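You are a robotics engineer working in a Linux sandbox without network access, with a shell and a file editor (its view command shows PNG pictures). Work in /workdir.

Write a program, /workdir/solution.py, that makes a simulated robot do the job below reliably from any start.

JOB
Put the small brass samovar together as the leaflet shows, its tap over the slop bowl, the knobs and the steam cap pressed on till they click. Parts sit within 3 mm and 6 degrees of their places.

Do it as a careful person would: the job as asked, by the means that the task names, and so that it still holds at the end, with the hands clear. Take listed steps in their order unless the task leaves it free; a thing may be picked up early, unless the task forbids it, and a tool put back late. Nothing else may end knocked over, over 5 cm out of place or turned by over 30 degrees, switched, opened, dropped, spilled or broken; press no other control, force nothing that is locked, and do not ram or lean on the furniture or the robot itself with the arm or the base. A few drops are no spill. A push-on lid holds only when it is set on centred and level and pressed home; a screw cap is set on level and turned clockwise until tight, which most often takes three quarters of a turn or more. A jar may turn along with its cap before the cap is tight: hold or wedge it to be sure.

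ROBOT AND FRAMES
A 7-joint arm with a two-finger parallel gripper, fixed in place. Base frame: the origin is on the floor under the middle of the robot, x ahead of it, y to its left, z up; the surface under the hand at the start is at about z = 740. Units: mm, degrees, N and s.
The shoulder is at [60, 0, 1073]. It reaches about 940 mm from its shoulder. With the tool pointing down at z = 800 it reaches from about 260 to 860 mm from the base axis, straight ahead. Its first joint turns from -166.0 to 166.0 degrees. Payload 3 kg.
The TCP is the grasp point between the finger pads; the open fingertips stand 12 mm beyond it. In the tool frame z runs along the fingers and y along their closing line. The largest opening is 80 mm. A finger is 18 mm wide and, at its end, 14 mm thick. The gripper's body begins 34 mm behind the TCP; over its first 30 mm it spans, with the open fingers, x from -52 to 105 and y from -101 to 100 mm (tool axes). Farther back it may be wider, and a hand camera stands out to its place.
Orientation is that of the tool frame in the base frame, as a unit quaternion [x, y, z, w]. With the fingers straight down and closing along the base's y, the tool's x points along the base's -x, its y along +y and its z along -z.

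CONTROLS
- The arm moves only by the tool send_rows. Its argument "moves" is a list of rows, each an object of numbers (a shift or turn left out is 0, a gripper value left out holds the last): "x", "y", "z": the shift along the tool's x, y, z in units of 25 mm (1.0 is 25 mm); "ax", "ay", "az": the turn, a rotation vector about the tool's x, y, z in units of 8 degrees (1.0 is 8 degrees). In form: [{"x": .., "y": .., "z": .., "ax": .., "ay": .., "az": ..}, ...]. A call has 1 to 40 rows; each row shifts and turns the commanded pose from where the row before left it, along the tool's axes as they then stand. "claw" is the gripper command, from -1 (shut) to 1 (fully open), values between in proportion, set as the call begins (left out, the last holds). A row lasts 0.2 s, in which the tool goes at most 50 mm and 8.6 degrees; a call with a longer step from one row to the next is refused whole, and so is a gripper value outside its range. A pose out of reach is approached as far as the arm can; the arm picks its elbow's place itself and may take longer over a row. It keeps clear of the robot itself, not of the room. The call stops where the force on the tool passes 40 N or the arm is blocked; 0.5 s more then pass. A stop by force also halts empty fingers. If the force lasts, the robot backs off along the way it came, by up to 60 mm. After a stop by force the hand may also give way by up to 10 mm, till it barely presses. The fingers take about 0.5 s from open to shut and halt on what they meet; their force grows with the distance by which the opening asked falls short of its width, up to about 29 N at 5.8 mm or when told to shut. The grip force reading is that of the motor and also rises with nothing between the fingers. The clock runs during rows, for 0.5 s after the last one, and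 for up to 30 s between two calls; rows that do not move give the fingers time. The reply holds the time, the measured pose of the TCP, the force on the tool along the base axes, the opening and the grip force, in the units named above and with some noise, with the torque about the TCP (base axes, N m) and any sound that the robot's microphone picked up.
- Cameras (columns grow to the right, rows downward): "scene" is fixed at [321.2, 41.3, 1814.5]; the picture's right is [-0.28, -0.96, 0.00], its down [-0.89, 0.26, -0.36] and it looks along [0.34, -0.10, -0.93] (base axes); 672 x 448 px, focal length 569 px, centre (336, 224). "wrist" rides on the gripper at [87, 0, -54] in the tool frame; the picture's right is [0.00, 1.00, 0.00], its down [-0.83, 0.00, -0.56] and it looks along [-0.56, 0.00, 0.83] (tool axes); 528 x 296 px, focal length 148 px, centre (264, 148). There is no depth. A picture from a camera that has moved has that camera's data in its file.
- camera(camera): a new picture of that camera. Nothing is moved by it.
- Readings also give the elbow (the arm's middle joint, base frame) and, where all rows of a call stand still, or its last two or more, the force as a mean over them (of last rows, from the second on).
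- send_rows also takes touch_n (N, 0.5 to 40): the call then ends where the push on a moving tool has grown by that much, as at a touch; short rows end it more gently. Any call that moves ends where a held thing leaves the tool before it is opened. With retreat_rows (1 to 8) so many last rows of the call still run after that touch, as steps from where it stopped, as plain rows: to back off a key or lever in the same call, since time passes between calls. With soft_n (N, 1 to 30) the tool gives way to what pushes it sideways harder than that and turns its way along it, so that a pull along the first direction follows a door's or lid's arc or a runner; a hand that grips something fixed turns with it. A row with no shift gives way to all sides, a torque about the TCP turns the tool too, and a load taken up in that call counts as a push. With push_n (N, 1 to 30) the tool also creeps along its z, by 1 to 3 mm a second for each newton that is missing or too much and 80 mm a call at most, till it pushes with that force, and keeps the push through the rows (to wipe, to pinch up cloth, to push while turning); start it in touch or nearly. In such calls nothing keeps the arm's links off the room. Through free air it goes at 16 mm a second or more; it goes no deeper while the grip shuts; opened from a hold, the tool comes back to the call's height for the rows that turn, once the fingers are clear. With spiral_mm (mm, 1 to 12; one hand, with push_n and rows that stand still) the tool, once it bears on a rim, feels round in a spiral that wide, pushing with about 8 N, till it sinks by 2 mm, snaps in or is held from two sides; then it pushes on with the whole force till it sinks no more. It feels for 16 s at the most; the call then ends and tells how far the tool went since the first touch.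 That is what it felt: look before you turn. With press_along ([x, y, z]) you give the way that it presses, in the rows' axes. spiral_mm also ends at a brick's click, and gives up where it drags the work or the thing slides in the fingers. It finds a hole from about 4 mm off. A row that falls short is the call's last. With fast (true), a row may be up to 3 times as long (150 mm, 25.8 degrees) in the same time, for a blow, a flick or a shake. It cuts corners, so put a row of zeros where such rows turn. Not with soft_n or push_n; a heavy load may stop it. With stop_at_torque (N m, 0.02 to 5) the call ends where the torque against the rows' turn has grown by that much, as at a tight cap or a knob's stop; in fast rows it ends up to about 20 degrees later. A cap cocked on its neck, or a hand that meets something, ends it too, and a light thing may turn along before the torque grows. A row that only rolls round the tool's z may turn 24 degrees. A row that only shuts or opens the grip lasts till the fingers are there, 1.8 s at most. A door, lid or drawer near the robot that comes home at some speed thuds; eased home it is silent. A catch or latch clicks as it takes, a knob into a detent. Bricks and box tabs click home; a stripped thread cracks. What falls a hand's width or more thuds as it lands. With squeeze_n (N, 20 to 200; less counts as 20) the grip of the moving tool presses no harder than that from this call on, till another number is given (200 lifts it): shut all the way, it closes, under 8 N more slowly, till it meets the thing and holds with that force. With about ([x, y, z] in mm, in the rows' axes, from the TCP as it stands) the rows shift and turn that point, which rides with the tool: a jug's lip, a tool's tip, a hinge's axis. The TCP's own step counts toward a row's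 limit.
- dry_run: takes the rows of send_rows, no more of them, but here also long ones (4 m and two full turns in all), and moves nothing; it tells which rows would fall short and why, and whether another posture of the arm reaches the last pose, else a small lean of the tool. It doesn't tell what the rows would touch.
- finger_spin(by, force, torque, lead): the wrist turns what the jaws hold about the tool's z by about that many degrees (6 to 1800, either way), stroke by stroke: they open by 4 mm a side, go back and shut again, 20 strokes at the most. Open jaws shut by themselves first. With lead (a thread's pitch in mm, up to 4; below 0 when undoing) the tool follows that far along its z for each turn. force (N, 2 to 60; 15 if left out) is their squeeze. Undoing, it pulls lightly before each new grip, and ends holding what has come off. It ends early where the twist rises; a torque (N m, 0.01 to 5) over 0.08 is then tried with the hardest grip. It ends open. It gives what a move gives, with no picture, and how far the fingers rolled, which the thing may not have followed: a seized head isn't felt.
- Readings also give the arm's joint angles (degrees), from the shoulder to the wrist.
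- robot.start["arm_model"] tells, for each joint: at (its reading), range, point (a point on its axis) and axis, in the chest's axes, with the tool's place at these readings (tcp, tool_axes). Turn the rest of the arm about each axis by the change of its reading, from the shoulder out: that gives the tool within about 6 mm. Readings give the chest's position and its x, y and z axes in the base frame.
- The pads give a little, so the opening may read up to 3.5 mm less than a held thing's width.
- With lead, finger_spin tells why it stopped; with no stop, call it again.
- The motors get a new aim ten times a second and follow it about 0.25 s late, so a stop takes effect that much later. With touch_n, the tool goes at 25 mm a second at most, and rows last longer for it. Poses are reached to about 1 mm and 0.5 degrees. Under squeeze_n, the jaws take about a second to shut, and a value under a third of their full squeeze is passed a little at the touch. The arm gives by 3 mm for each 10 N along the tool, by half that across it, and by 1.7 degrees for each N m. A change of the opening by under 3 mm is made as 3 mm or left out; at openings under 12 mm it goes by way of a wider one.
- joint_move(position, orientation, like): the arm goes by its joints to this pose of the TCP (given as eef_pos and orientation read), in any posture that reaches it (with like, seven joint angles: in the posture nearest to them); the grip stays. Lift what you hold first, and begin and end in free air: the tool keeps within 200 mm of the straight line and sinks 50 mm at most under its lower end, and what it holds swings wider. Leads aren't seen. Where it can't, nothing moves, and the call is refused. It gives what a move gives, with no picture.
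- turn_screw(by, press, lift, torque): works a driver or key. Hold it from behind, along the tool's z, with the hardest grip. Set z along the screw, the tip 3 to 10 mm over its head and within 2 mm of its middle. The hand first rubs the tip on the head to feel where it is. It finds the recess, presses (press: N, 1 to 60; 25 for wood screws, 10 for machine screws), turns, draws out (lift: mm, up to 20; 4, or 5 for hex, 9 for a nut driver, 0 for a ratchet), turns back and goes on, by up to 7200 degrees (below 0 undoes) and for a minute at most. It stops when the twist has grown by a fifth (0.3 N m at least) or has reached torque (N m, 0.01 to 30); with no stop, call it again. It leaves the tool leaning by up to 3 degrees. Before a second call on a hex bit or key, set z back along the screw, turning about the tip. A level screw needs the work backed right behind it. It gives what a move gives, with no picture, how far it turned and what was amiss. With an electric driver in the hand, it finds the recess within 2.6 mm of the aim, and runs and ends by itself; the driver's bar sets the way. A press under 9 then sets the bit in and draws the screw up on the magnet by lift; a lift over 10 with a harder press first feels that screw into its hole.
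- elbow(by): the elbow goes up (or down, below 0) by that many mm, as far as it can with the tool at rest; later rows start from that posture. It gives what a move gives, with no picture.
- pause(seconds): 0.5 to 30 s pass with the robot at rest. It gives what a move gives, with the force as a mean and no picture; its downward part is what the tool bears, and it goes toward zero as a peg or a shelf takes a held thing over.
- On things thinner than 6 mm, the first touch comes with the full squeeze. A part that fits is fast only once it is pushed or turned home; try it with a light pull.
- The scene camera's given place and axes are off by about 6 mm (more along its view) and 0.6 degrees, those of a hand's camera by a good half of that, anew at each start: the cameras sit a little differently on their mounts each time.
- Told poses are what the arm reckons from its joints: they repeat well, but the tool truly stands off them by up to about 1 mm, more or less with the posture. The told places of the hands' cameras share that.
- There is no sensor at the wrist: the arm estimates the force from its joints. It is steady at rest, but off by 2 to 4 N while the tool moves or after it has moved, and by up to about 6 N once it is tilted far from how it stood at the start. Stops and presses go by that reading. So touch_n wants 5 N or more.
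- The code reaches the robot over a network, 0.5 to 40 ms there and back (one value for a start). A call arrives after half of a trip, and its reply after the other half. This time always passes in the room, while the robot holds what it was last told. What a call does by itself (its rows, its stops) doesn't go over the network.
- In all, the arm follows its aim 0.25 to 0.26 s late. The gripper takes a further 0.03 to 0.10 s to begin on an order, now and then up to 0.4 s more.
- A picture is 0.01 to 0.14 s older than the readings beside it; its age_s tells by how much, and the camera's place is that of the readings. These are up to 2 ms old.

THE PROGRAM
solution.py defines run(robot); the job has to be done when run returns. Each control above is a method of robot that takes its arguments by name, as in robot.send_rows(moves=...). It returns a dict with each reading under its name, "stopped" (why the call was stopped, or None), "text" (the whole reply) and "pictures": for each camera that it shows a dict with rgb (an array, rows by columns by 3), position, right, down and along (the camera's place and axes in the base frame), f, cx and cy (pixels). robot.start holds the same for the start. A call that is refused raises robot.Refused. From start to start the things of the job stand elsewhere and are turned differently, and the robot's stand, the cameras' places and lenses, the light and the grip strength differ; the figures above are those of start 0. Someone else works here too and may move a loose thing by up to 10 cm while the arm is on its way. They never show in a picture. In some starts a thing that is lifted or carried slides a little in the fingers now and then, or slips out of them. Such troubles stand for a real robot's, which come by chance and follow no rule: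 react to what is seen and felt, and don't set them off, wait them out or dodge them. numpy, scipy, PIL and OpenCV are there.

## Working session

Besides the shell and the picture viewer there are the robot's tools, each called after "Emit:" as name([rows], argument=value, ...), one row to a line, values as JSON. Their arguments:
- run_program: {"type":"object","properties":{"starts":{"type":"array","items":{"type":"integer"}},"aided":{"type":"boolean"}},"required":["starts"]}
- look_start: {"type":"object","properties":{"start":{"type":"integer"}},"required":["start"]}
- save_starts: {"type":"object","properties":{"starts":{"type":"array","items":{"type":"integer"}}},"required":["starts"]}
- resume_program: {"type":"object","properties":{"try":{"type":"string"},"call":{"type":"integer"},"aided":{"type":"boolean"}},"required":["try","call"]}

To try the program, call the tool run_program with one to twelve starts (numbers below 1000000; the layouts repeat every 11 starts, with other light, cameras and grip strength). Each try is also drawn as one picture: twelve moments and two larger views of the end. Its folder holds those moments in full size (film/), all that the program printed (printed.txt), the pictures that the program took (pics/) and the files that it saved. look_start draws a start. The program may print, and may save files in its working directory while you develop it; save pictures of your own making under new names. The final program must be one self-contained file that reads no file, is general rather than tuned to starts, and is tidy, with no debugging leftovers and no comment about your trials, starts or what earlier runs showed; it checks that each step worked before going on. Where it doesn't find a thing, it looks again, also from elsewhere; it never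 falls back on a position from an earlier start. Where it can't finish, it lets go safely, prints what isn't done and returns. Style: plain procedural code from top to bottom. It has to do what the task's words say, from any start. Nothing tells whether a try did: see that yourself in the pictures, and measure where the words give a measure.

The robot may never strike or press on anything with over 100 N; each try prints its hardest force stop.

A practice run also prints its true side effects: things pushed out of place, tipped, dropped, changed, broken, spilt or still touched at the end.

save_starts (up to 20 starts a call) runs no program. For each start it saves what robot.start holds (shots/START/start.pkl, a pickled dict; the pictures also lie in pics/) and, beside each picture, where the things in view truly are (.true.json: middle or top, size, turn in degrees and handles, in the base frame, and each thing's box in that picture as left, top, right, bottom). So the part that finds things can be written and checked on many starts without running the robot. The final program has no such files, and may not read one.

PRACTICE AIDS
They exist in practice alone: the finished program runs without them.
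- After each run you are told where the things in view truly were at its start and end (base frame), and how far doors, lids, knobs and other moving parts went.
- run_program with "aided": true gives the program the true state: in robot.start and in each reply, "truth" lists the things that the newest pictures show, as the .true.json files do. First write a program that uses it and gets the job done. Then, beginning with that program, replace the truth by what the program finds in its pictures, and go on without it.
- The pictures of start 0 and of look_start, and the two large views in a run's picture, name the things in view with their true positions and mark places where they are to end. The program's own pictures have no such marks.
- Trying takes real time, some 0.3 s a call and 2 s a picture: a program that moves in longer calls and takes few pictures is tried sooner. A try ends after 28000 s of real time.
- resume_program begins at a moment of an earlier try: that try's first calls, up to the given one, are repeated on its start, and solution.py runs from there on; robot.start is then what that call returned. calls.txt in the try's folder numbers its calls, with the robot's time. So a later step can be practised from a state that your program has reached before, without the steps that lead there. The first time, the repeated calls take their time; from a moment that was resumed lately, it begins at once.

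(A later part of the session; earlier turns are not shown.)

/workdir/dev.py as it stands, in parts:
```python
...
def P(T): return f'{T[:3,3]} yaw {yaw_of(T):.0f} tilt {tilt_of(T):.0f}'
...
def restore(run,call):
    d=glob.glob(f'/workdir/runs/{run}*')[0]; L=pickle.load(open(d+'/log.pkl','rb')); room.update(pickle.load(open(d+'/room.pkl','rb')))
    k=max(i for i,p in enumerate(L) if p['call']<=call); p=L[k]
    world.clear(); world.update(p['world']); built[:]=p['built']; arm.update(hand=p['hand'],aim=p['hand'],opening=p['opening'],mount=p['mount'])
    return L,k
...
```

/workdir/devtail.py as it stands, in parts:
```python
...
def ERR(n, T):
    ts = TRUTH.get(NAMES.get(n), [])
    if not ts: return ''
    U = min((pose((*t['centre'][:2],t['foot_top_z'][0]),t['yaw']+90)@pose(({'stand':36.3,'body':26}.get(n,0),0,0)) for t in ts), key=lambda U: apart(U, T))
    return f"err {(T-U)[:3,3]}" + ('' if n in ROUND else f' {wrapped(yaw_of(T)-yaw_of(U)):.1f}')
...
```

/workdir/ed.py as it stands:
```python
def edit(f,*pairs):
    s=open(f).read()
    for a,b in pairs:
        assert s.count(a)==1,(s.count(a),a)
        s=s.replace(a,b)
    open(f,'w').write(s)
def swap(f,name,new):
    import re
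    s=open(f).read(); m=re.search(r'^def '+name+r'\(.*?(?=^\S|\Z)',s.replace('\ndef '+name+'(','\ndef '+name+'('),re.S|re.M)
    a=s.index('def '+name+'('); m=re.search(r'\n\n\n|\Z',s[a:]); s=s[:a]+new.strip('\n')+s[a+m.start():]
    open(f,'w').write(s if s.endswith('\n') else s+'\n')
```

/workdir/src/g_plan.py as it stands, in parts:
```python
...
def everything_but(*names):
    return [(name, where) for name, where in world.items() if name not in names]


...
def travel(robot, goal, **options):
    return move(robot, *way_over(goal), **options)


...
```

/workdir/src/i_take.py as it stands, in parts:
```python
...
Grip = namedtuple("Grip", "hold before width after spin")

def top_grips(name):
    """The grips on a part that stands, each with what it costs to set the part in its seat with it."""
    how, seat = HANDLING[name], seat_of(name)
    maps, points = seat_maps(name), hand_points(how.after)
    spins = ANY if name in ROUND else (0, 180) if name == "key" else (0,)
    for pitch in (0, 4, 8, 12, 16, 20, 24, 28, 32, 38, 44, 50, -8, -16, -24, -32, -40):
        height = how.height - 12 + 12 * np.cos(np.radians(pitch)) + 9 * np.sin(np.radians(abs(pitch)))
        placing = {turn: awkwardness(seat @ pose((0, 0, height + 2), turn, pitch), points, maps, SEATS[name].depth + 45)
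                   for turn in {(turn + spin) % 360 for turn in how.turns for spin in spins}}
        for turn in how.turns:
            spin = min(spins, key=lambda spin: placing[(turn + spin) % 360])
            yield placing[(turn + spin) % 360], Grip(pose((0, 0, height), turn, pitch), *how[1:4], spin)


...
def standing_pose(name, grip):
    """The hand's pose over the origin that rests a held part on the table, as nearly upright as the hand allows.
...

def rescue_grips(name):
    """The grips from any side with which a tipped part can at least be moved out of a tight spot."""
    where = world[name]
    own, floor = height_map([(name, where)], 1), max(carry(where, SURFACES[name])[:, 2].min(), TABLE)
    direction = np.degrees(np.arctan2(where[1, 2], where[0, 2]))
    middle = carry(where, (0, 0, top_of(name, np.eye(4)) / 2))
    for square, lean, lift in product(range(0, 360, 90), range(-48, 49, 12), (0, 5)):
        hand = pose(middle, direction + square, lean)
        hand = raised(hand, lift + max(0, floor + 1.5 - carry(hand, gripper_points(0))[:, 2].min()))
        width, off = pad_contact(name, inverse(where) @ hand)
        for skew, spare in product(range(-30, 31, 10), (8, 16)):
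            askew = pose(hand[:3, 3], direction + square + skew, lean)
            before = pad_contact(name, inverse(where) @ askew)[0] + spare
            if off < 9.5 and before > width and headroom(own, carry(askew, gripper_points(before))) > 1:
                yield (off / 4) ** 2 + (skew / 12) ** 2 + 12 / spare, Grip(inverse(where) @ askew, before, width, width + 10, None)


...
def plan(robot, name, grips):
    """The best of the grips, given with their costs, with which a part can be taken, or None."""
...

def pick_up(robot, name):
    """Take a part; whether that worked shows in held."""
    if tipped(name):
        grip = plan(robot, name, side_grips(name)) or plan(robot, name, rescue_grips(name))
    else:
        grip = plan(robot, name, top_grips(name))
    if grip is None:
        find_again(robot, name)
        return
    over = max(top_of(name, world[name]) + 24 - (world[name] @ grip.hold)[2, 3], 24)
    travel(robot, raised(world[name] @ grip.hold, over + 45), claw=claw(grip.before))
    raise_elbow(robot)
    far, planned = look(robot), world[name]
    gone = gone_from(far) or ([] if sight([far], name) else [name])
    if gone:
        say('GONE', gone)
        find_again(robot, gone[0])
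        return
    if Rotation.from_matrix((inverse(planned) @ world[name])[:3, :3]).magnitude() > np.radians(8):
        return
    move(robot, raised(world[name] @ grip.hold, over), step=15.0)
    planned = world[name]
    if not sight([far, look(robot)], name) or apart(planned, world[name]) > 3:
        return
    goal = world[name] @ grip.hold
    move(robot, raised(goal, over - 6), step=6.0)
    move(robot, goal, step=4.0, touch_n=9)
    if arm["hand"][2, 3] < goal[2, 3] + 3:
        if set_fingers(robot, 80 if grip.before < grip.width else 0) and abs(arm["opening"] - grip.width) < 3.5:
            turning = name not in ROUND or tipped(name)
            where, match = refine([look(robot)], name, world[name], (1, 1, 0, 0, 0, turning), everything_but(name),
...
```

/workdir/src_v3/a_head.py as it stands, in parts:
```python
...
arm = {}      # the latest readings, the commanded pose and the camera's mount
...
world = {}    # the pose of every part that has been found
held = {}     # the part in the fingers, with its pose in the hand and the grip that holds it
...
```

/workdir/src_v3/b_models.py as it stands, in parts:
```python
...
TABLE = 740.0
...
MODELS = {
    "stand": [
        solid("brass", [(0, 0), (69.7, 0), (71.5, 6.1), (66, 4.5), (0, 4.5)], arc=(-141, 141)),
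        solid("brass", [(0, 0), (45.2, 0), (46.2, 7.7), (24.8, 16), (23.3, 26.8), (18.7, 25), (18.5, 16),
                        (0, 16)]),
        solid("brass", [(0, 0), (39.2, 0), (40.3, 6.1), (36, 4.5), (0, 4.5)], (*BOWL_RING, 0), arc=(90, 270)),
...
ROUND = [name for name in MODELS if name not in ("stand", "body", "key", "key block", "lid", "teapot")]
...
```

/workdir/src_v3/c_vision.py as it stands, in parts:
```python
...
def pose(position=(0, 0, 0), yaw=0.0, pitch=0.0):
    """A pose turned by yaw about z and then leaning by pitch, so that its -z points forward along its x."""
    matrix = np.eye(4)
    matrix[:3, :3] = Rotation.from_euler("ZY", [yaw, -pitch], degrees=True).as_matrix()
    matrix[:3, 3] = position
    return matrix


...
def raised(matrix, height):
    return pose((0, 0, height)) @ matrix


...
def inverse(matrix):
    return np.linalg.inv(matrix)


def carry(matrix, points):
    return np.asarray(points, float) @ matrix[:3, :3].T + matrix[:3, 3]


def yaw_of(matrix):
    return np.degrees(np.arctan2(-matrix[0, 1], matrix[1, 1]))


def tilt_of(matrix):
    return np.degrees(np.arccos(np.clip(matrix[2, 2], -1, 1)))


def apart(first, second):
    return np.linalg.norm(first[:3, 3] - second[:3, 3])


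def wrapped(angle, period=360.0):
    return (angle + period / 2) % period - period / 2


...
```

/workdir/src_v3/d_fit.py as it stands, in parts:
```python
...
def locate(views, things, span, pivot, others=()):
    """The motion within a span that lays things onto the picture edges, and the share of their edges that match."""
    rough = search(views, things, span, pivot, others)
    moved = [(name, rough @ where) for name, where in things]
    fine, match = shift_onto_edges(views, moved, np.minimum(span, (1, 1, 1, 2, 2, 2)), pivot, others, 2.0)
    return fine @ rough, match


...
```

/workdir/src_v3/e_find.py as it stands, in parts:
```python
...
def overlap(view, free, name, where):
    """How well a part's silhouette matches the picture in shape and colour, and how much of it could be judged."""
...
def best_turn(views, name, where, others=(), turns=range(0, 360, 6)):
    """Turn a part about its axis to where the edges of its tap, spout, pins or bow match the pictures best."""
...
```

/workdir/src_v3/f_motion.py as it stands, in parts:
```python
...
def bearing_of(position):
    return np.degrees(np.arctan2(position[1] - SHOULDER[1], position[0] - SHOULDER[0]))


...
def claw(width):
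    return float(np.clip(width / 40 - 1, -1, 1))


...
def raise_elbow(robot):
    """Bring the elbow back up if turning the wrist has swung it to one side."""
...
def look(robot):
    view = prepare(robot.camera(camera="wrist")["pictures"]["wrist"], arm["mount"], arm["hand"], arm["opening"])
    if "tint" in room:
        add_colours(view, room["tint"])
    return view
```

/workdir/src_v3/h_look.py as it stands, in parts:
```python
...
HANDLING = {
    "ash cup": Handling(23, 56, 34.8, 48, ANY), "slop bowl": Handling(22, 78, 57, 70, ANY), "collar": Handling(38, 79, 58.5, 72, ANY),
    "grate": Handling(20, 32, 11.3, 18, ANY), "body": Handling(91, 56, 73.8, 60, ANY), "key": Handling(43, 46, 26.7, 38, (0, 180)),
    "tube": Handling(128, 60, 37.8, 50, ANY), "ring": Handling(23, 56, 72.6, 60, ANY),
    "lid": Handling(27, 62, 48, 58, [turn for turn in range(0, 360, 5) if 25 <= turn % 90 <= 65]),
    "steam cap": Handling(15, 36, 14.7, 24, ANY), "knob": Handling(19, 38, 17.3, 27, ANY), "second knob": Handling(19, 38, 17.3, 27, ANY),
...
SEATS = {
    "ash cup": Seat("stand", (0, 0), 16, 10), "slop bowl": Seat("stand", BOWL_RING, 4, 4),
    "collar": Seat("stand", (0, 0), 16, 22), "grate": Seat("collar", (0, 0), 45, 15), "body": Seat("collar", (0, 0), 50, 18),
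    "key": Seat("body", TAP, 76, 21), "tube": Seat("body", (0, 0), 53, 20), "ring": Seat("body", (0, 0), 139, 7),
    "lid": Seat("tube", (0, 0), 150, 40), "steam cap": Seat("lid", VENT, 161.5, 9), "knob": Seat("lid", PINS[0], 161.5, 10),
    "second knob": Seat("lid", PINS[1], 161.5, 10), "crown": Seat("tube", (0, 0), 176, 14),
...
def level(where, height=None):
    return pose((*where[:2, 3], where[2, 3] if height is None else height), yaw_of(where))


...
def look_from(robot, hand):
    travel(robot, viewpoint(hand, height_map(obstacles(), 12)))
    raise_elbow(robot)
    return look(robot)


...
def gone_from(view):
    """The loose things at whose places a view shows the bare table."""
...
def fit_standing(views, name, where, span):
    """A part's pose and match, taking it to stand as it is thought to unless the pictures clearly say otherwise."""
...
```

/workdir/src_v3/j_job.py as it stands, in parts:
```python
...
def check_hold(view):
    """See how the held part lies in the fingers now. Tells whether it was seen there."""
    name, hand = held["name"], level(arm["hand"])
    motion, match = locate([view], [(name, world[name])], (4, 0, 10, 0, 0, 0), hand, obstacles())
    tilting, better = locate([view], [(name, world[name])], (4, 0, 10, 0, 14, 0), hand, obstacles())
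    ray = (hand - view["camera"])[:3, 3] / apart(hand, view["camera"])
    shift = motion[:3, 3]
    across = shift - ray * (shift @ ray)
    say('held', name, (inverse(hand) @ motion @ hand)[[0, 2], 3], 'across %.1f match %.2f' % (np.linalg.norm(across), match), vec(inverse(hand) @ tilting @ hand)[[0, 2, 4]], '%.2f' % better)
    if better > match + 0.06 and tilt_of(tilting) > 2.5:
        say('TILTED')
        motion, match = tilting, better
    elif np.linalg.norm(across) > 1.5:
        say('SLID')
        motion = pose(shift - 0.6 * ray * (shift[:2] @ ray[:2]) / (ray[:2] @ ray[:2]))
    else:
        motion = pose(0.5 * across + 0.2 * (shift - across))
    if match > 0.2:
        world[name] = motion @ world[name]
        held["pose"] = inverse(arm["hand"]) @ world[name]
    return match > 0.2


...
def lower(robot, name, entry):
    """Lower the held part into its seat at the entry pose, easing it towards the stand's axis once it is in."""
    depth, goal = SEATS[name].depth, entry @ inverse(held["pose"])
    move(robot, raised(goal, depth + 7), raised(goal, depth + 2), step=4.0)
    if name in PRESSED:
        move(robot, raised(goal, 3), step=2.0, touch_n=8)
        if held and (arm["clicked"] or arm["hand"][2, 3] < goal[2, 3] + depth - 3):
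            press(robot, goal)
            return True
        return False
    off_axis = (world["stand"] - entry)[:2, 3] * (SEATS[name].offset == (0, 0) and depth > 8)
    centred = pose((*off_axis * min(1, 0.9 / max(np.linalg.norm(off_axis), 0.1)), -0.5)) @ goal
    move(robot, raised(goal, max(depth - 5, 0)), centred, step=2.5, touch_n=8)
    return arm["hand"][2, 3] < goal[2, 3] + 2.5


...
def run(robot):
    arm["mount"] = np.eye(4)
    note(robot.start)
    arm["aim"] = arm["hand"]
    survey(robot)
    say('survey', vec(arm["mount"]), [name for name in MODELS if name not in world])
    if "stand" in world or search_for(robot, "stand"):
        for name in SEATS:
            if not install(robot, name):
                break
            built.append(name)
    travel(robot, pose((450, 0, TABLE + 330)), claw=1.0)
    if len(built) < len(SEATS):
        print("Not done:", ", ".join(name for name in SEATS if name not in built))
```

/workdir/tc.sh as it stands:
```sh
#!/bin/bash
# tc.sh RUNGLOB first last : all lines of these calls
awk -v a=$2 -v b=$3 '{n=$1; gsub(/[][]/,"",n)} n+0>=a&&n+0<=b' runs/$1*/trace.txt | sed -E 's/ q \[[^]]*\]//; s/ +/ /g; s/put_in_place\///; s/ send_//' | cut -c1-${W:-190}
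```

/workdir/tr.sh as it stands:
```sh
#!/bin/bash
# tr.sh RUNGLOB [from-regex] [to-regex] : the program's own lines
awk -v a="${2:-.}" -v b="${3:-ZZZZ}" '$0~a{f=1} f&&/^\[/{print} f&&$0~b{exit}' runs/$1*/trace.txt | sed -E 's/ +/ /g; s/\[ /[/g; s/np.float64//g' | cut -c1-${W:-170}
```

Emit:
resume_program(try="026_start5", call=145, aided=true)

```text
start 5: the program ran to its end; ended at 543 s after 220 calls; force stops 2, the hardest at 40 N; side effects: sv rim is still touched; picture: runs/028_start5/film.png
truly, at the start (base frame, mm): samovar stand middle [693.0, 6.0, 753.0], turned -92.0 degrees; slop bowl middle [527.0, 55.0, 753.0], turned -68.0 degrees; ash cup middle [611.0, 184.0, 751.0], turned -119.0 degrees; draught collar middle [486.0, 268.0, 762.0], turned -78.0 degrees; fire grate middle [637.0, 361.0, 751.0], turned -92.0 degrees; samovar body middle [759.0, 207.0, 788.0], turned -110.0 degrees; fire tube middle [750.0, 437.0, 808.0], turned -88.0 degrees; tap key middle [513.0, -41.0, 772.0], turned -84.0 degrees; rim ring middle [825.0, -171.0, 748.0], turned -104.0 degrees; brass lid middle [856.0, -336.0, 753.0], turned -98.0 degrees; samovar crown middle [644.0, -133.0, 760.0], turned -92.0 degrees; flowered teapot middle [649.0, -249.0, 768.0], turned -88.0 degrees; leaf sieve middle [709.0, -427.0, 760.0], turned -121.0 degrees; china lid middle [461.0, -360.0, 754.0], turned -64.0 degrees; lid knob middle [543.0, -229.0, 751.0], turned -88.0 degrees; lid knob middle [479.0, -174.0, 751.0], turned -106.0 degrees
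truly, at the end (base frame, mm): samovar stand middle [693.0, 6.0, 753.0], turned -92.0 degrees; slop bowl middle [624.0, 9.0, 757.0], turned -101.0 degrees; samovar body middle [704.0, 2.0, 838.0], turned -91.0 degrees; fire tube middle [730.0, 3.0, 861.0], turned -119.0 degrees; tap key middle [646.0, 4.0, 842.0], turned -100.0 degrees; rim ring middle [727.0, -2.0, 911.0], turned -98.0 degrees; brass lid middle [856.0, -336.0, 753.0], turned -98.0 degrees; samovar crown middle [644.0, -133.0, 760.0], turned -92.0 degrees; flowered teapot middle [649.0, -249.0, 768.0], turned -88.0 degrees; leaf sieve middle [709.0, -427.0, 760.0], turned -121.0 degrees; china lid middle [461.0, -360.0, 754.0], turned -64.0 degrees; lid knob middle [543.0, -229.0, 751.0], turned -88.0 degrees; samovar leaflet middle [1034.0, 5.0, 873.0], turned -88.0 degrees
```

```bash
cd /workdir; ./tr.sh 028; W=200 ./tc.sh 028 1 18 | grep -v picture
```

```text
[6] 0 [728.3 5.2] lower [0. 0. 0.] release [1. 1. 3. 1. -2. -1. 0. -1.] jump [-0.9 0.5 -0.5] []
[9] regrip [0. 0. 0.] 73.8
[19] 1 [727.6 5.2] lower [0. 0. 0.] release [0. 0. -1. 2. -2. -7. 0. 0.] jump [-0.1 -0.2 -0.4] [72.8, 72.8, 67.9]
[22] regrip [0. 0. 1.] 73.8
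[29] 2 [727.9 4.1] lower [0. 0. 0.] release [0. 0. 0. 2. -1. -2. 1. 0.] jump [0. 0. -0.2] []
[32] regrip [0. 0. 0.] 73.8
[40] 3 [729. 4.1] lower [0. 0. 0.] release [0. 0. 0. 0. 1. -1. 0. 0.] jump [0. 0.3 -1.2] []
[43] regrip [0. 0. 0.] 73.6
[50] 0 [728.4 3.4] lower [0. 0. 0.] release [0. -1. -2. 1. 0. -1. 0. 0.] jump [-0.5 -0.1 -2. ] []
[53] regrip [0. 0. 0.] 74.1
[63] 1 [728.8 4.4] lower [0. 0. 0.] release [3. 3. 7. 1. 1. -1. 0. -1.] jump [-1. 0.2 -2.5] [73.3, 70.5, 69.2]
[66] regrip [0. 0. 0.] 73.3
[73] 2 [728. 4.9] lower [0. 0. 0.] release [0. 0. 0. 2. 0. -1. 0. 0.] jump [-0.3 0. -0.6] []
[76] regrip [0. 0. 0.] 73.3
[84] 3 [727.9 4.2] lower [0. 0. 0.] release [0. 0. -1. 2. 1. -7. 0. 0.] jump [0. 0.3 0. ] []
[87] regrip [0. 0. 0.] 73.3
[94] 0 [727.6 4.1] lower [0. 0. 0.] release [-1. -1. -1. 1. 0. -1. -1. 0.] jump [-0.9 0.4 -2. ] []
[97] regrip [0. 0. 0.] 73.3
[107] 1 [727.7 3.8] lower [0. 0. 0.] release [0. 0. 0. 0. 0. 0. 0. 0.] jump [0.1 -0.2 -1.1] [72.0, 72.0, 69.7]
[110] regrip [0. -1. 0.] 73.3
[117] 2 [728.8 3.9] lower [0. 0. 0.] release [0. 0. 0. 0. 0. -1. 0. 0.] jump [0.1 0.1 0. ] []
[120] regrip [0. 0. 1.] 73.3
[128] 3 [728.3 5.3] lower [0. 0. 0.] release [0. 0. 0. 0. 0. 0. 0. 0.] jump [-0.5 0.1 -1.4] []
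[131] regrip [0. 0. 0.] 73.3
[138] 0 [729.2 4.7] lower [0. 0. 0.] release [0. 0. 0. 0. 0. -1. 0. 0.] jump [0.2 0.9 0.2] []
[141] regrip [0. -6. 1.] 73.3
[151] 1 [728.4 3.9] lower [0. 0. 0.] release [0. 0. 0. -1. 0. 0. 0. 0.] jump [0.2 -0.2 0.1] [71.8, 71.8, 69.2]
[154] regrip [0. 0. 0.] 68.6
[161] 2 [727.6 5.2] lower [0. 0. 0.] release [0. 0. -1. 1. -1. -7. 0. -1.] jump [0. -0.3 -0.9] []
[164] regrip [0. -1. 1.] 73.1
[172] 3 [728.3 3.5] lower [0. 0. 0.] release [-1. 0. -1. 1. 2. -1. 0. 1.] jump [-0.7 -0.3 -0.8] []
[175] regrip [1. 1. 0.] 73.1
[182] 0 [728.5 4.9] lower [0. 0. 0.] release [0. 0. 0. 1. 1. -1. 0. 0.] jump [-0.7 -0.2 -2.3] []
[185] regrip [-2. -2. 0.] 73.3
[195] 1 [728.5 5.1] lower [0. 0. 0.] release [0. 0. 0. 2. 0. -8. 0. 0.] jump [-0.1 -0.2 -0.1] [72.3, 72.3, 70.2]
[198] regrip [0. 0. 0.] 73.3
[205] 2 [727.4 4.4] lower [0. 0. 0.] release [0. 0. 0. 1. 1. -4. 0. 0.] jump [-0.7 -0.1 -0.1] []
[208] regrip [0. 0. 1.] 71.2
[216] 3 [728.2 3.4] lower [0. 0. 0.] release [0. 0. -1. 1. -2. 0. 0. 0.] jump [-0.3 -1.3 -1.4] []
[219] regrip [0. -1. 1.] 67.3
[220] END built 0 pictures 80 cpu 1
 [2] t 267.5 [728.1, 5.1, 910.2] F [0.4, 0.1, 0.1] w 73.6 0.0 
 [3] {'touch_n': 8} t 269.0 [728.8, 4.7, 902.1] F [2.2, -1.5, 1.6] w 73.6 0.0 
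 [5] set_fingers {'claw': 0.5} t 270.4 [727.9, 5.2, 901.6] F [1.1, -1.0, -0.5] w 59.5 0.1 
[6] 0 [728.3 5.2] lower [0. 0. 0.] release [ 1. 1. 3. 1. -2. -1. 0. -1.] jump [-0.9 0.5 -0.5] []
 [7] t 271.3 [728.9, 2.5, 902.6] F [0.3, 0.0, -1.4] w 59.5 0.0 
 [8] set_fingers {'claw': 1.0} t 277.2 [728.9, 2.6, 902.2] F [0.2, 0.6, -0.6] w 73.8 0.1 
[9] regrip [0. 0. 0.] 73.8
 [10] t 278.9 [728.3, 2.4, 921.6] F [0.2, 0.0, -3.5] w 73.8 0.1 
 [12] t 280.2 [727.0, 4.6, 910.2] F [0.3, 0.9, -0.4] w 73.8 0.1 
 [13] {'touch_n': 8} t 281.7 [726.5, 5.6, 908.9] F [0.9, 0.8, 1.1] w 73.8 0.0 STOP stopped in row 5: the force on the tool changed by as much as was asked; the commanded pos 
 [15] set_fingers {'claw': 0.91} t 282.8 [726.4, 5.6, 909.1] F [1.1, 0.6, 1.2] w 72.8 0.1 
 [16] set_fingers {'claw': 0.82} t 283.9 [726.4, 5.6, 909.1] F [1.1, 0.5, 1.2] w 72.8 0.1 
 [17] set_fingers {'claw': 0.74} t 285.2 [726.4, 5.5, 908.5] F [1.0, 0.3, 1.1] w 67.9 0.1 
 [18] set_fingers {'claw': 0.5} t 286.5 [726.4, 5.4, 908.5] F [1.0, 0.5, 0.7] w 59.8 0.1 
```

```bash
cd /workdir; cat > e1.py <<'E'
from ed import *
edit('src/j_job.py',('''    if match > 0.2:
        world[name] = motion @ world[name]
        held["pose"] = inverse(arm["hand"]) @ world[name]
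    return match > 0.2''','''    if match > 0.15:
        world[name] = motion @ world[name]
        held["pose"] = inverse(arm["hand"]) @ world[name]
    return match > 0.15'''),
('''easing it towards the stand's axis once it is in."""''','''easing it towards the stand's axis once it is in.
    It stops just short of the bottom, for a push there would turn the parts below."""'''),
('''0.1)), -0.5)) @ goal''','''0.1)), 1.4)) @ goal'''),
('''    return arm["hand"][2, 3] < goal[2, 3] + 2.5''','''    return arm["hand"][2, 3] < goal[2, 3] + min(3.5, depth - 1.2)'''))
edit('src/i_take.py',('''def rescue_grips(name):
    """The grips from any side with which a tipped part can at least be moved out of a tight spot."""''','''def fetching_grips(name):
    """The grips with which a standing part can at least be fetched from a far or tight spot; the ring by its wall."""
    how = HANDLING[name]
    for turn, pitch in product(how.turns, range(-60, 61, 4)):
        hold = pose((0, 0, grasp_height(name, pitch)), turn, pitch)
        yield 0.0, Grip(hold, how.before, how.width, how.after, None)
        for side in (-51.5, 51.5) if name == "ring" else ():
            yield 1.0, Grip(pose((0, 0, -7)) @ hold @ pose((0, side, 0)), 26, 6, 22, None)


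def rescue_grips(name):
    """The grips from any side with which a tipped part can at least be moved out of a tight spot."""'''),
('''def top_grips(name):''','''def grasp_height(name, pitch):
    """How high over a standing part's foot the TCP is when a hand that leans so far holds it."""
    return HANDLING[name].height - 12 + 12 * np.cos(np.radians(pitch)) + 9 * np.sin(np.radians(abs(pitch)))


def top_grips(name):'''),
('''        height = how.height - 12 + 12 * np.cos(np.radians(pitch)) + 9 * np.sin(np.radians(abs(pitch)))
''','''        height = grasp_height(name, pitch)
'''),
('''        grip = plan(robot, name, top_grips(name))
''','''        grip = plan(robot, name, top_grips(name)) or plan(robot, name, fetching_grips(name))
'''))
E
python3 e1.py; cat > t25.py <<'E'
exec(open('dev.py').read())
L,k=restore('026_start3',161)
n='ring'; in_reach=lambda r,g: True
g=plan(None,n,fetching_grips(n)); print(g.width, P(world[n]@g.hold), P(standing_pose(n,g)[0]), standing_pose(n,g)[1])
def say(*a): pass
for n in('ring','lid'):
    T=world[n]=pose((845,-158,740)) if n=='ring' else world[n]
    for dx in (100,75,50,25):
        row=''
        for dy in range(100,-101,-25):
            world[n]=pose((dx,dy,0))@T
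            if any(apart(level(o[1],0),level(world[n],0))<60+MODELS[o[0]][0]['section'][:,0].max() for o in everything_but(n)) or np.hypot(dx,dy)>104: row+='   .'; continue
            g=plan(None,n,top_grips(n)) or plan(None,n,fetching_grips(n)); row+='%4s'%('%.0f'%tilt_of(g.hold)+'f'*(g.spin is None) if g else 'X')
        print('   ',row,' r %.0f'%np.hypot(*(T[:2,3]+(dx,0))))
    world[n]=T
E
python3 t25.py
```

```text
plan ring 3 [('4.16', '[ 867.4  -188.13  758.82] yaw 30 tilt 28', None, 6)]
6 [ 867.4  -188.13  758.82] yaw 30 tilt 28 [  0.     0.   758.82] yaw 0 tilt 28 0.0
       .   .   .   X   X   X   .   .   .  r 958
       .   .   X   X   X   X   X   .   .  r 933
       .   X   X   X  32 20f  32 28f   .  r 909
       .   . 24f 20f  28  20  24  24   .  r 884
       .   .   .   X   X   X   .   .   .  r 1003
       .   .   X   X   X   X   X   .   .  r 980
       . 36f   X   X   X   X   X   X   .  r 957
       .  24  28  32 36f   X   X   X   X  r 933
```

```bash
cd /workdir; cat > e1.py <<'E'
from ed import *
swap('src/h_look.py','sight','''
def sight(views, name, span):
    """Fit a loose part, which may be off by a span, to close views. Tells whether it is there."""
    others, where = everything_but(name), world[name]
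    if name not in ROUND and span > 2 and tilt_of(where) < 10:
        where = locate(views, [(name, where)], (span, span, 0, 0, 0, 0), level(where), others)[0] @ where
        where = best_turn(views, name, where, others, range(0, 180 if name == "key" else 360, 4))
    where, match = fit_standing(views, name, where, span)
    shape = overlap(views[-1], views[-1]["clear"], name, where)[0]
    say('sight', name, P(where), 'match %.2f shape %.2f' % (match, shape), ERR(name, where))
    if match < 0.2 or shape < 0.4:
        return False
    world[name] = where
    return True
''')
edit('src/i_take.py',('''    travel(robot, raised(world[name] @ grip.hold, over + 45), claw=claw(grip.before))
    raise_elbow(robot)
    far, planned = look(robot), world[name]
    gone = gone_from(far) or ([] if sight([far], name) else [name])
''','''    above, planned = raised(world[name] @ grip.hold, over + 45), world[name]
    views = [look_from(robot, edge_on(planned))] if name == "key" else []
    travel(robot, above, claw=claw(grip.before))
    raise_elbow(robot)
    views.append(look(robot))
    gone = gone_from(views[-1]) or ([] if sight(views, name, 6) else [name])
'''),
('''    if not sight([far, look(robot)], name) or''','''    if not sight([*views, look(robot)], name, 2) or'''),
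('''def pick_up(robot, name):''','''def edge_on(key):
    """The hand pose from which the key's bow is seen along its faces, which shows best how it is turned."""
    middle = bearing_of(key[:3, 3]) + 20
    return pose(carry(key, (0, 0, 38)), middle + wrapped(yaw_of(key) + 90 - middle, 180)) @ pose((40, 0, 45))


def pick_up(robot, name):'''))
edit('src/j_job.py',('''    travel(robot, pose((450, 0, TABLE + 330)), claw=1.0)
''','''    if len(built) == len(SEATS):
        look_from(robot, edge_on(world["key"]))
        for turn in (90, 45, 0, -45, -90):
            look_from(robot, raised(world["stand"], 250) @ pose(yaw=turn) @ pose((-20, 0, 0)))
    travel(robot, pose((450, 0, TABLE + 330)), claw=1.0)
'''))
E
python3 e1.py; ./mk.sh
```

```text
(no output)
```

Emit:
run_program(starts=[3,8,9,10,15,16], aided=true)

```text
start 3: the program ran to its end; ended at 636 s after 372 calls; force stops 0; side effects: none; picture: runs/029_start3/film.png
truly, at the start (base frame, mm): samovar stand middle [751.0, 9.0, 753.0], turned -87.0 degrees; slop bowl middle [570.0, 50.0, 753.0], turned -83.0 degrees; ash cup middle [670.0, 196.0, 751.0], turned -93.0 degrees; draught collar middle [511.0, 278.0, 762.0], turned -102.0 degrees; fire grate middle [641.0, 348.0, 751.0], turned -67.0 degrees; samovar body middle [817.0, 228.0, 788.0], turned -98.0 degrees; fire tube middle [697.0, 420.0, 808.0], turned -101.0 degrees; tap key middle [568.0, -79.0, 772.0], turned -112.0 degrees; rim ring middle [845.0, -158.0, 748.0], turned -100.0 degrees; brass lid middle [839.0, -352.0, 753.0], turned -105.0 degrees; samovar crown middle [705.0, -131.0, 760.0], turned -88.0 degrees; flowered teapot middle [698.0, -272.0, 768.0], turned -100.0 degrees; leaf sieve middle [703.0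, -416.0, 760.0], turned -119.0 degrees; china lid middle [475.0, -342.0, 754.0], turned -63.0 degrees; lid knob middle [554.0, -140.0, 751.0], turned -95.0 degrees; lid knob middle [573.0, -287.0, 751.0], turned -75.0 degrees
truly, at the end (base frame, mm): samovar stand middle [751.0, 9.0, 753.0], turned -87.0 degrees; slop bowl middle [683.0, 5.0, 757.0], turned -80.0 degrees; draught collar middle [788.0, 11.0, 778.0], turned -130.0 degrees; samovar body middle [762.0, 10.0, 838.0], turned -87.0 degrees; tap key middle [703.0, 8.0, 842.0], turned -88.0 degrees; rim ring middle [787.0, 11.0, 887.0], turned -157.0 degrees; brass lid middle [787.0, 12.0, 903.0], turned -86.0 degrees; samovar crown middle [788.0, 11.0, 936.0], turned -100.0 degrees; flowered teapot middle [787.0, 11.0, 974.0], turned -86.0 degrees; leaf sieve middle [787.0, 11.0, 992.0], turned -86.0 degrees; china lid middle [787.0, 11.0, 1019.0], turned -15.0 degrees; lid knob middle [784.0, 53.0, 912.0], turned 17.0 degrees; lid knob middle [789.0, -29.0, 912.0], turned -117.0 degrees; key block middle [568.0, -79.0, 753.0], turned -112.0 degrees

start 8: the program ran to its end; ended at 638 s after 371 calls; force stops 0; side effects: none; picture: runs/029_start8/film.png
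truly, at the start (base frame, mm): samovar stand middle [719.0, 13.0, 753.0], turned -89.0 degrees; slop bowl middle [539.0, 113.0, 753.0], turned -84.0 degrees; ash cup middle [526.0, 233.0, 751.0], turned -70.0 degrees; draught collar middle [606.0, 319.0, 762.0], turned -62.0 degrees; fire grate middle [707.0, 448.0, 751.0], turned -62.0 degrees; samovar body middle [771.0, 222.0, 788.0], turned -109.0 degrees; fire tube middle [696.0, 371.0, 808.0], turned -110.0 degrees; tap key middle [525.0, -20.0, 772.0], turned -94.0 degrees; rim ring middle [842.0, -151.0, 748.0], turned -63.0 degrees; brass lid middle [815.0, -335.0, 753.0], turned -56.0 degrees; samovar crown middle [676.0, -108.0, 760.0], turned -82.0 degrees; flowered teapot middle [664.0, -251.0, 768.0], turned -104.0 degrees; leaf sieve middle [658.0, -362.0, 760.0], turned -83.0 degrees; china lid middle [487.0, -298.0, 754.0], turned -96.0 degrees; lid knob middle [575.0, -165.0, 751.0], turned -59.0 degrees; lid knob middle [575.0, -275.0, 751.0], turned -112.0 degrees
truly, at the end (base frame, mm): samovar stand middle [719.0, 13.0, 753.0], turned -89.0 degrees; slop bowl middle [651.0, 11.0, 757.0], turned -98.0 degrees; draught collar middle [756.0, 13.0, 778.0], turned -91.0 degrees; samovar body middle [730.0, 12.0, 838.0], turned -89.0 degrees; tap key middle [672.0, 12.0, 842.0], turned -89.0 degrees; rim ring middle [756.0, 12.0, 887.0], turned -122.0 degrees; brass lid middle [755.0, 12.0, 903.0], turned -89.0 degrees; samovar crown middle [755.0, 13.0, 936.0], turned -125.0 degrees; flowered teapot middle [755.0, 13.0, 974.0], turned -89.0 degrees; leaf sieve middle [754.0, 13.0, 992.0], turned -52.0 degrees; china lid middle [753.0, 13.0, 1019.0], turned -64.0 degrees; lid knob middle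 [756.0, -29.0, 912.0], turned -134.0 degrees; lid knob middle [755.0, 53.0, 912.0], turned -23.0 degrees; key block middle [525.0, -20.0, 753.0], turned -94.0 degrees

start 9: the program ran to its end; ended at 660 s after 384 calls; force stops 0; side effects: none; picture: runs/029_start9/film.png
truly, at the start (base frame, mm): samovar stand middle [740.0, 11.0, 753.0], turned -86.0 degrees; slop bowl middle [543.0, 4.0, 753.0], turned -89.0 degrees; ash cup middle [471.0, 168.0, 751.0], turned -56.0 degrees; draught collar middle [491.0, 297.0, 762.0], turned -84.0 degrees; fire grate middle [630.0, 315.0, 751.0], turned -70.0 degrees; samovar body middle [808.0, 222.0, 788.0], turned -118.0 degrees; fire tube middle [732.0, 431.0, 808.0], turned -122.0 degrees; tap key middle [569.0, -74.0, 772.0], turned -97.0 degrees; rim ring middle [849.0, -149.0, 748.0], turned -99.0 degrees; brass lid middle [798.0, -338.0, 753.0], turned -88.0 degrees; samovar crown middle [697.0, -140.0, 760.0], turned -85.0 degrees; flowered teapot middle [668.0, -259.0, 768.0], turned -95.0 degrees; leaf sieve middle [672.0, -373.0, 760.0], turned -80.0 degrees; china lid middle [558.0, -400.0, 754.0], turned -79.0 degrees; lid knob middle [499.0, -109.0, 751.0], turned -60.0 degrees; lid knob middle [629.0, -147.0, 751.0], turned -88.0 degrees
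truly, at the end (base frame, mm): samovar stand middle [740.0, 11.0, 753.0], turned -86.0 degrees; slop bowl middle [672.0, 5.0, 757.0], turned -55.0 degrees; draught collar middle [776.0, 14.0, 778.0], turned -123.0 degrees; samovar body middle [751.0, 12.0, 838.0], turned -86.0 degrees; tap key middle [693.0, 9.0, 842.0], turned -87.0 degrees; rim ring middle [776.0, 14.0, 887.0], turned -155.0 degrees; brass lid middle [775.0, 15.0, 903.0], turned -88.0 degrees; samovar crown middle [776.0, 13.0, 936.0], turned -96.0 degrees; flowered teapot middle [777.0, 13.0, 974.0], turned -86.0 degrees; leaf sieve middle [778.0, 13.0, 992.0], turned -46.0 degrees; china lid middle [778.0, 12.0, 1019.0], turned -30.0 degrees; lid knob middle [774.0, 56.0, 912.0], turned 33.0 degrees; lid knob middle [777.0, -26.0, 912.0], turned -129.0 degrees; key block middle [569.0, -74.0, 753.0], turned -97.0 degrees

start 10: the program ran to its end; ended at 605 s after 355 calls; force stops 0; side effects: none; picture: runs/029_start10/film.png
truly, at the start (base frame, mm): samovar stand middle [724.0, 15.0, 753.0], turned -90.0 degrees; slop bowl middle [568.0, 62.0, 753.0], turned -100.0 degrees; ash cup middle [631.0, 195.0, 751.0], turned -92.0 degrees; draught collar middle [539.0, 305.0, 762.0], turned -119.0 degrees; fire grate middle [632.0, 406.0, 751.0], turned -88.0 degrees; samovar body middle [776.0, 198.0, 788.0], turned -95.0 degrees; fire tube middle [810.0, 391.0, 808.0], turned -127.0 degrees; tap key middle [527.0, -41.0, 772.0], turned -82.0 degrees; rim ring middle [802.0, -167.0, 748.0], turned -82.0 degrees; brass lid middle [804.0, -375.0, 753.0], turned -80.0 degrees; samovar crown middle [688.0, -118.0, 760.0], turned -92.0 degrees; flowered teapot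 middle [672.0, -247.0, 768.0], turned -88.0 degrees; leaf sieve middle [694.0, -386.0, 760.0], turned -112.0 degrees; china lid middle [580.0, -386.0, 754.0], turned -56.0 degrees; lid knob middle [466.0, -84.0, 751.0], turned -121.0 degrees; lid knob middle [621.0, -147.0, 751.0], turned -63.0 degrees
truly, at the end (base frame, mm): samovar stand middle [724.0, 15.0, 753.0], turned -90.0 degrees; slop bowl middle [656.0, 15.0, 757.0], turned -115.0 degrees; draught collar middle [760.0, 14.0, 778.0], turned -120.0 degrees; samovar body middle [735.0, 16.0, 838.0], turned -91.0 degrees; tap key middle [677.0, 16.0, 842.0], turned -91.0 degrees; rim ring middle [760.0, 15.0, 887.0], turned -158.0 degrees; brass lid middle [759.0, 15.0, 903.0], turned -91.0 degrees; samovar crown middle [760.0, 15.0, 936.0], turned -138.0 degrees; flowered teapot middle [761.0, 14.0, 974.0], turned -91.0 degrees; leaf sieve middle [760.0, 15.0, 992.0], turned -83.0 degrees; china lid middle [760.0, 15.0, 1019.0], turned -26.0 degrees; lid knob middle [758.0, -26.0, 912.0], turned 149.0 degrees; lid knob middle [760.0, 56.0, 912.0], turned 42.0 degrees; key block middle [527.0, -41.0, 753.0], turned -82.0 degrees

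start 15: the program ran to its end; ended at 1462 s after 887 calls; force stops 0; side effects: none; picture: runs/029_start15/film.png
truly, at the start (base frame, mm): samovar stand middle [713.0, 12.0, 753.0], turned -90.0 degrees; slop bowl middle [534.0, 45.0, 753.0], turned -121.0 degrees; ash cup middle [550.0, 252.0, 751.0], turned -117.0 degrees; draught collar middle [465.0, 249.0, 762.0], turned -129.0 degrees; fire grate middle [574.0, 439.0, 751.0], turned -67.0 degrees; samovar body middle [753.0, 223.0, 788.0], turned -85.0 degrees; fire tube middle [844.0, 363.0, 808.0], turned -93.0 degrees; tap key middle [534.0, -88.0, 772.0], turned -118.0 degrees; rim ring middle [840.0, -166.0, 748.0], turned -87.0 degrees; brass lid middle [834.0, -345.0, 753.0], turned -88.0 degrees; samovar crown middle [630.0, -126.0, 760.0], turned -60.0 degrees; flowered teapot middle [705.0, -258.0, 768.0], turned -87.0 degrees; leaf sieve middle [674.0, -432.0, 760.0], turned -105.0 degrees; china lid middle [532.0, -388.0, 754.0], turned -84.0 degrees; lid knob middle [628.0, -224.0, 751.0], turned -82.0 degrees; lid knob middle [484.0, -168.0, 751.0], turned -109.0 degrees
truly, at the end (base frame, mm): samovar stand middle [713.0, 12.0, 753.0], turned -90.0 degrees; slop bowl middle [646.0, 12.0, 757.0], turned -120.0 degrees; draught collar middle [750.0, 12.0, 778.0], turned -160.0 degrees; samovar body middle [725.0, 12.0, 838.0], turned -91.0 degrees; tap key middle [668.0, 14.0, 842.0], turned -92.0 degrees; rim ring middle [752.0, 12.0, 887.0], turned -144.0 degrees; brass lid middle [751.0, 13.0, 903.0], turned -81.0 degrees; samovar crown middle [751.0, 12.0, 936.0], turned -46.0 degrees; flowered teapot middle [750.0, 12.0, 974.0], turned -91.0 degrees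; leaf sieve middle [750.0, 12.0, 992.0], turned -76.0 degrees; china lid middle [750.0, 13.0, 1019.0], turned -40.0 degrees; lid knob middle [757.0, -28.0, 912.0], turned -128.0 degrees; lid knob middle [745.0, 53.0, 912.0], turned -104.0 degrees; key block middle [534.0, -88.0, 753.0], turned -118.0 degrees

start 16: the program ran to its end; ended at 888 s after 494 calls; force stops 1, the hardest at 81 N; side effects: none; picture: runs/029_start16/film.png
truly, at the start (base frame, mm): samovar stand middle [693.0, 6.0, 753.0], turned -92.0 degrees; slop bowl middle [527.0, 56.0, 753.0], turned -68.0 degrees; ash cup middle [611.0, 184.0, 751.0], turned -119.0 degrees; draught collar middle [486.0, 268.0, 762.0], turned -78.0 degrees; fire grate middle [637.0, 361.0, 751.0], turned -92.0 degrees; samovar body middle [758.0, 208.0, 788.0], turned -110.0 degrees; fire tube middle [750.0, 437.0, 808.0], turned -88.0 degrees; tap key middle [513.0, -41.0, 772.0], turned -84.0 degrees; rim ring middle [825.0, -171.0, 748.0], turned -104.0 degrees; brass lid middle [856.0, -335.0, 753.0], turned -98.0 degrees; samovar crown middle [644.0, -133.0, 760.0], turned -92.0 degrees; flowered teapot middle [649.0, -249.0, 768.0], turned -88.0 degrees; leaf sieve middle [710.0, -426.0, 760.0], turned -121.0 degrees; china lid middle [461.0, -360.0, 754.0], turned -64.0 degrees; lid knob middle [543.0, -229.0, 751.0], turned -88.0 degrees; lid knob middle [479.0, -174.0, 751.0], turned -106.0 degrees
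truly, at the end (base frame, mm): samovar stand middle [693.0, 6.0, 753.0], turned -92.0 degrees; slop bowl middle [625.0, 9.0, 757.0], turned -100.0 degrees; draught collar middle [730.0, 5.0, 778.0], turned -110.0 degrees; samovar body middle [704.0, 7.0, 838.0], turned -93.0 degrees; tap key middle [646.0, 10.0, 842.0], turned -93.0 degrees; rim ring middle [730.0, 5.0, 887.0], turned -166.0 degrees; brass lid middle [729.0, 4.0, 903.0], turned -94.0 degrees; samovar crown middle [730.0, 5.0, 936.0], turned -140.0 degrees; flowered teapot middle [729.0, 5.0, 974.0], turned -92.0 degrees; leaf sieve middle [728.0, 5.0, 992.0], turned -101.0 degrees; china lid middle [728.0, 4.0, 1019.0], turned -21.0 degrees; lid knob middle [732.0, 45.0, 912.0], turned -98.0 degrees; lid knob middle [726.0, -36.0, 912.0], turned 177.0 degrees; key block middle [513.0, -41.0, 753.0], turned -84.0 degrees
```

```bash
cd /workdir; cat > rs.sh <<'E'
#!/bin/bash
# short story of a run: the events that aren't routine
for d in runs/$1*; do echo "== $d"; grep -E "^\[|STOP|leant|heard" $d/trace.txt | grep -E "${2:-inspect |put down|MISSED|GONE|DROPPED|WOULD|END|Error|SHORT|AMISS|plan .* 0 |leant|blocked|passed|left the tool|out of reach}" | sed -E "s/\[\{'name[^}]*'centre': (\[[^]]*\])[^}]*'tilt': ([0-9]+).*/ TRUE \1 t\2/; s/np.float64//g; s/ q \[[^]]*\]//; s/install\///; s/ +/ /g; s/\[ /[/g; s/^ //" | cut -c1-${W:-140}; done
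E
./rs.sh 029_start1[56]
```

```text
== runs/029_start15
[132] put_in_place/set_in send_ t 244.3 [825.9, 351.1, 917.2] F [-0.6, -0.8, 1.3] w 0.0 27.4 STOP stopped in row 9: the held thing left the 
[132] DROPPED tube [826.7 351.1 785.7] yaw -0 tilt 0
[144] inspect tube at [836.9 355. 808.5] 0.85 [837.3 355.4 740. ] t0 d0 TRUE [837.0, 355.0, 809.0] t0
[212] SHORT (0, 0) [-0.1 -0.4 6.1] 4.0
[240] inspect steam cap at [789. 15.3 909.5] 0.51 [789.2 15.3 898.9] t9 d-117 TRUE [784.0, 15.0, 912.0] t56
[265] inspect steam cap at [788.9 14.2 906.8] 0.49 [783.4 15.1 906.1] t12 d94 TRUE [784.0, 15.0, 912.0] t59
[296] inspect steam cap at [791. 14.1 909.5] 0.52 [787.5 17.5 900.5] t12 d81 TRUE [784.0, 20.0, 910.0] t150
[300] plan steam cap 41 [('3.48', '[785.3 21.1 915.2] yaw 0 tilt 12', 0, 14.7)]
[321] inspect steam cap at [791.7 13.8 909.5] 0.53 [785. 20.4 901.5] t0 d0 TRUE [784.0, 20.0, 910.0] t150
[321] plan steam cap 41 [('2.50', '[785. 20.4 916.5] yaw 0 tilt 0', 0, 14.7)]
[377] SHORT (0, 0) [0. 0.2 9.4] -0.2
[381] SHORT (0, 0) [-0.4 0.3 9.3] -0.8
[385] SHORT (1.3, 0) [1.3 -0. 9.2] -1.2
[389] SHORT (-1.3, 0) [-1.4 -0.3 8.8] -0.3
[393] SHORT (0, 1.3) [0.2 1. 9. ] -1.3
[397] SHORT (0, -1.3) [0.4 -1.6 8.8] -1.2
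[401] SHORT (1.6, 1.6) [1.6 2. 9.1] 0.4
[405] SHORT (-1.6, 1.6) [-1.6 1.2 9.4] -1.8
[409] SHORT (-1.6, -1.6) [-1.7 -2. 9.3] -0.2
[413] SHORT (1.6, -1.6) [1.7 -1.8 9.1] -0.5
[413] WOULD NOT GO IN knob [750.1 49.2 910.6] yaw 105 tilt 0
[413] put down knob ('[760. 240. 759.7] yaw 30 tilt 0', 'tilt 0')
[427] inspect knob at [759.7 239.8 750.1] 0.83 [760.1 239.9 740. ] t0 d0 TRUE [628.0, -224.0, 751.0] t0
[437] put_in_place/set_in send_ t 734.0 [756.8, 226.9, 834.5] F [0.1, -0.3, -2.3] w 0.0 27.5 STOP stopped in row 5: the held thing left the 
[437] DROPPED knob [756.7 226.5 814.8] yaw 3 tilt 0
[450] inspect knob at [708.8 169.8 749. ] 0.78 [706.3 159.7 748. ] t86 d72 TRUE [628.0, -224.0, 751.0] t0
[460] put down knob ('[720. 240. 761.1] yaw 30 tilt 30', 'tilt 12')
[473] inspect knob at [724.5 242.1 751. ] 0.90 [721.1 239.6 740. ] t0 d0 TRUE [628.0, -224.0, 751.0] t0
[486] SHORT (0, 0) [0.3 0.1 9.4] -0.2
[490] SHORT (0, 0) [-0.1 0.2 9.1] -0.8
[494] SHORT (1.3, 0) [1.2 0.5 9.2] -1.0
[498] SHORT (-1.3, 0) [-1.7 0.3 9.4] -0.1
[502] SHORT (0, 1.3) [0.3 1.8 9.2] -0.1
[506] SHORT (0, -1.3) [0.2 -1.1 9.4] -1.5
[510] SHORT (1.6, 1.6) [1.3 2.2 9.3] 0.9
[514] SHORT (-1.6, 1.6) [-1.7 2.2 9.3] -1.2
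[518] SHORT (-1.6, -1.6) [-1.8 -1.6 9.3] 0.4
[522] SHORT (1.6, -1.6) [1.6 -1.4 9. ] 0.4
[522] WOULD NOT GO IN knob [751.3 49.1 910.5] yaw 75 tilt 0
[522] put down knob ('[760. 240. 759.6] yaw 30 tilt 0', 'tilt 0')
[536] inspect knob at [760.3 240.6 750.2] 0.87 [760. 241. 740.] t0 d0 TRUE [628.0, -224.0, 751.0] t0
[549] SHORT (0, 0) [0.3 0. 9.1] -1.0
[553] SHORT (0, 0) [0.5 -0.2 9.1] -0.4
[557] SHORT (1.3, 0) [1.3 0.4 9.2] -0.3
[561] SHORT (-1.3, 0) [-1.1 0.7 9.2] -1.1
[565] SHORT (0, 1.3) [0.6 1.5 9. ] -1.1
[569] SHORT (0, -1.3) [0.2 -1. 8.9] 0.3
[573] SHORT (1.6, 1.6) [2. 2.3 9.1] 0.4
[577] SHORT (-1.6, 1.6) [-1.5 2. 9.1] 0.3
[581] SHORT (-1.6, -1.6) [-0.8 -1.5 9.3] -0.3
[585] SHORT (1.6, -1.6) [2.2 -1.2 8.9] -1.1
[585] WOULD NOT GO IN knob [751.9 49.3 910.4] yaw 75 tilt 0
[585] put down knob ('[760. 240. 759.2] yaw 30 tilt 0', 'tilt 0')
[599] inspect knob at [760.8 240.6 750. ] 0.85 [760.5 240.9 740. ] t0 d0 TRUE [628.0, -224.0, 751.0] t0
[612] SHORT (0, 0) [-0.6 0.2 9.7] -0.1
[616] SHORT (0, 0) [-0.3 0.7 9.7] 1.0
[620] SHORT (1.3, 0) [1.1 0.8 9.6] 0.4
[624] SHORT (-1.3, 0) [-1.4 0.6 9.5] -0.1
[628] SHORT (0, 1.3) [-0.5 1.6 9.4] 0.3
[632] SHORT (0, -1.3) [-0.2 -1.3 9.3] 0.7
[636] SHORT (1.6, 1.6) [2. 2. 9.5] -1.3
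[640] SHORT (-1.6, 1.6) [-2. 1.5 9.5] -0.2
[644] SHORT (-1.6, -1.6) [-1.9 -1.6 9.3] -0.6
[648] SHORT (1.6, -1.6) [1.5 -1.6 9.5] -1.4
[648] WOULD NOT GO IN knob [751.4 49. 911. ] yaw 74 tilt 0
[648] put down knob ('[760. 240. 758.7] yaw 30 tilt 0', 'tilt 0')
[662] inspect knob at [760.3 239.3 750.7] 0.80 [760.9 240.3 740. ] t0 d0 TRUE [628.0, -224.0, 751.0] t0
[675] SHORT (0, 0) [-0.5 0. 9.5] -0.7
[679] SHORT (0, 0) [0. 0. 9.3] 0.0
[683] SHORT (1.3, 0) [0.7 0.4 9.3] -1.9
[687] SHORT (-1.3, 0) [-1.9 0.1 9.3] -0.9
[691] SHORT (0, 1.3) [-0.5 1.8 9. ] 0.1
[695] SHORT (0, -1.3) [-0.5 -1.4 9.2] -0.9
[699] SHORT (1.6, 1.6) [1.1 2. 9.1] 0.3
[703] SHORT (-1.6, 1.6) [-1.8 1.8 9.1] 0.3
[707] SHORT (-1.6, -1.6) [-2.2 -1.2 9.2] -0.8
[711] SHORT (1.6, -1.6) [1.6 -1.2 9.1] -1.6
[711] WOULD NOT GO IN knob [751.8 50.4 910.6] yaw 74 tilt 0
[711] put down knob ('[760. 240. 759.2] yaw 30 tilt 0', 'tilt 0')
[724] inspect knob at [759.6 240.2 749.7] 0.82 [759.8 240.8 740. ] t0 d0 TRUE [628.0, -224.0, 751.0] t0
[738] SHORT (0, 0) [0.2 -0.4 10. ] -2.0
[742] SHORT (0, 0) [-0.4 0.4 10.2] -2.3
[746] SHORT (1.3, 0) [1.2 0.4 10.1] -1.8
[750] SHORT (-1.3, 0) [-1.8 0.4 9.6] -0.7
[754] SHORT (0, 1.3) [-0.3 2.3 10. ] -0.5
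[758] SHORT (0, -1.3) [-0.2 -0.2 10. ] -1.3
[762] SHORT (1.6, 1.6) [1. 3.3 10.4] 0.3
[887] END built 16 pictures 241 cpu 149
== runs/029_start16
[84] GONE ['body']
[95] inspect body at [862.8 207.6 788.4] 0.49 [868.5 205.5 740. ] t0 d0 TRUE [844.0, 213.0, 788.0] t0
[183] put_in_place/set_in send_ t 357.2 [856.1, -333.9, 881.3] F [0.4, 2.0, 0.7] w 0.0 30.3 STOP stopped in row 6: the held thing left the t
[183] DROPPED lid [855.5 -333.6 851.7] yaw -8 tilt 0
[196] inspect lid at [856.7 -333.6 750.3] 0.73 [856.6 -334.3 738.9] t0 d-146 TRUE [855.0, -335.0, 753.0] t0
[254] put_in_place/set_in send_ t 484.9 [461.9, 42.0, 773.7] F [-0.6, -0.9, -0.4] w 0.0 33.6 STOP stopped in row 40: the force on the tool p
[254] DROPPED knob [461.9 42.7 754.7] yaw -30 tilt 0
[269] inspect knob at [464.9 31.5 750.3] 0.77 [455.4 24.3 748. ] t89 d33 TRUE [464.0, 30.0, 749.0] t89
[280] put down knob ('[440. 120. 765.4] yaw 60 tilt 32', 'tilt 25')
[295] inspect knob at [441.6 122.4 752.1] 0.84 [438.7 115.2 740. ] t0 d0 TRUE [438.0, 114.0, 751.0] t0
[306] put_in_place/set_in send_ t 583.1 [637.9, 130.7, 886.8] F [-0.2, 1.8, 0.4] w 0.0 33.3 STOP stopped in row 26: the held thing left the 
[306] DROPPED knob [638.1 130.4 868. ] yaw -86 tilt 0
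[320] inspect knob at [634.3 385.3 749. ] 0.76 [633.2 395.5 746.9] t86 d-77 TRUE [636.0, 384.0, 749.0] t86
[331] put down knob ('[600. 360. 759.6] yaw -30 tilt 56', 'tilt 10')
[345] inspect knob at [594.7 363.5 751.7] 0.79 [598.8 361.2 740. ] t0 d0 TRUE [599.0, 360.0, 751.0] t0
[359] SHORT (0, 0) [0.1 0.4 11.3] 2.5
[363] SHORT (0, 0) [0.2 1. 9.7] 1.5
[367] SHORT (1.3, 0) [1.4 0.2 11. ] 2.3
[494] END built 16 pictures 143 cpu 110
```

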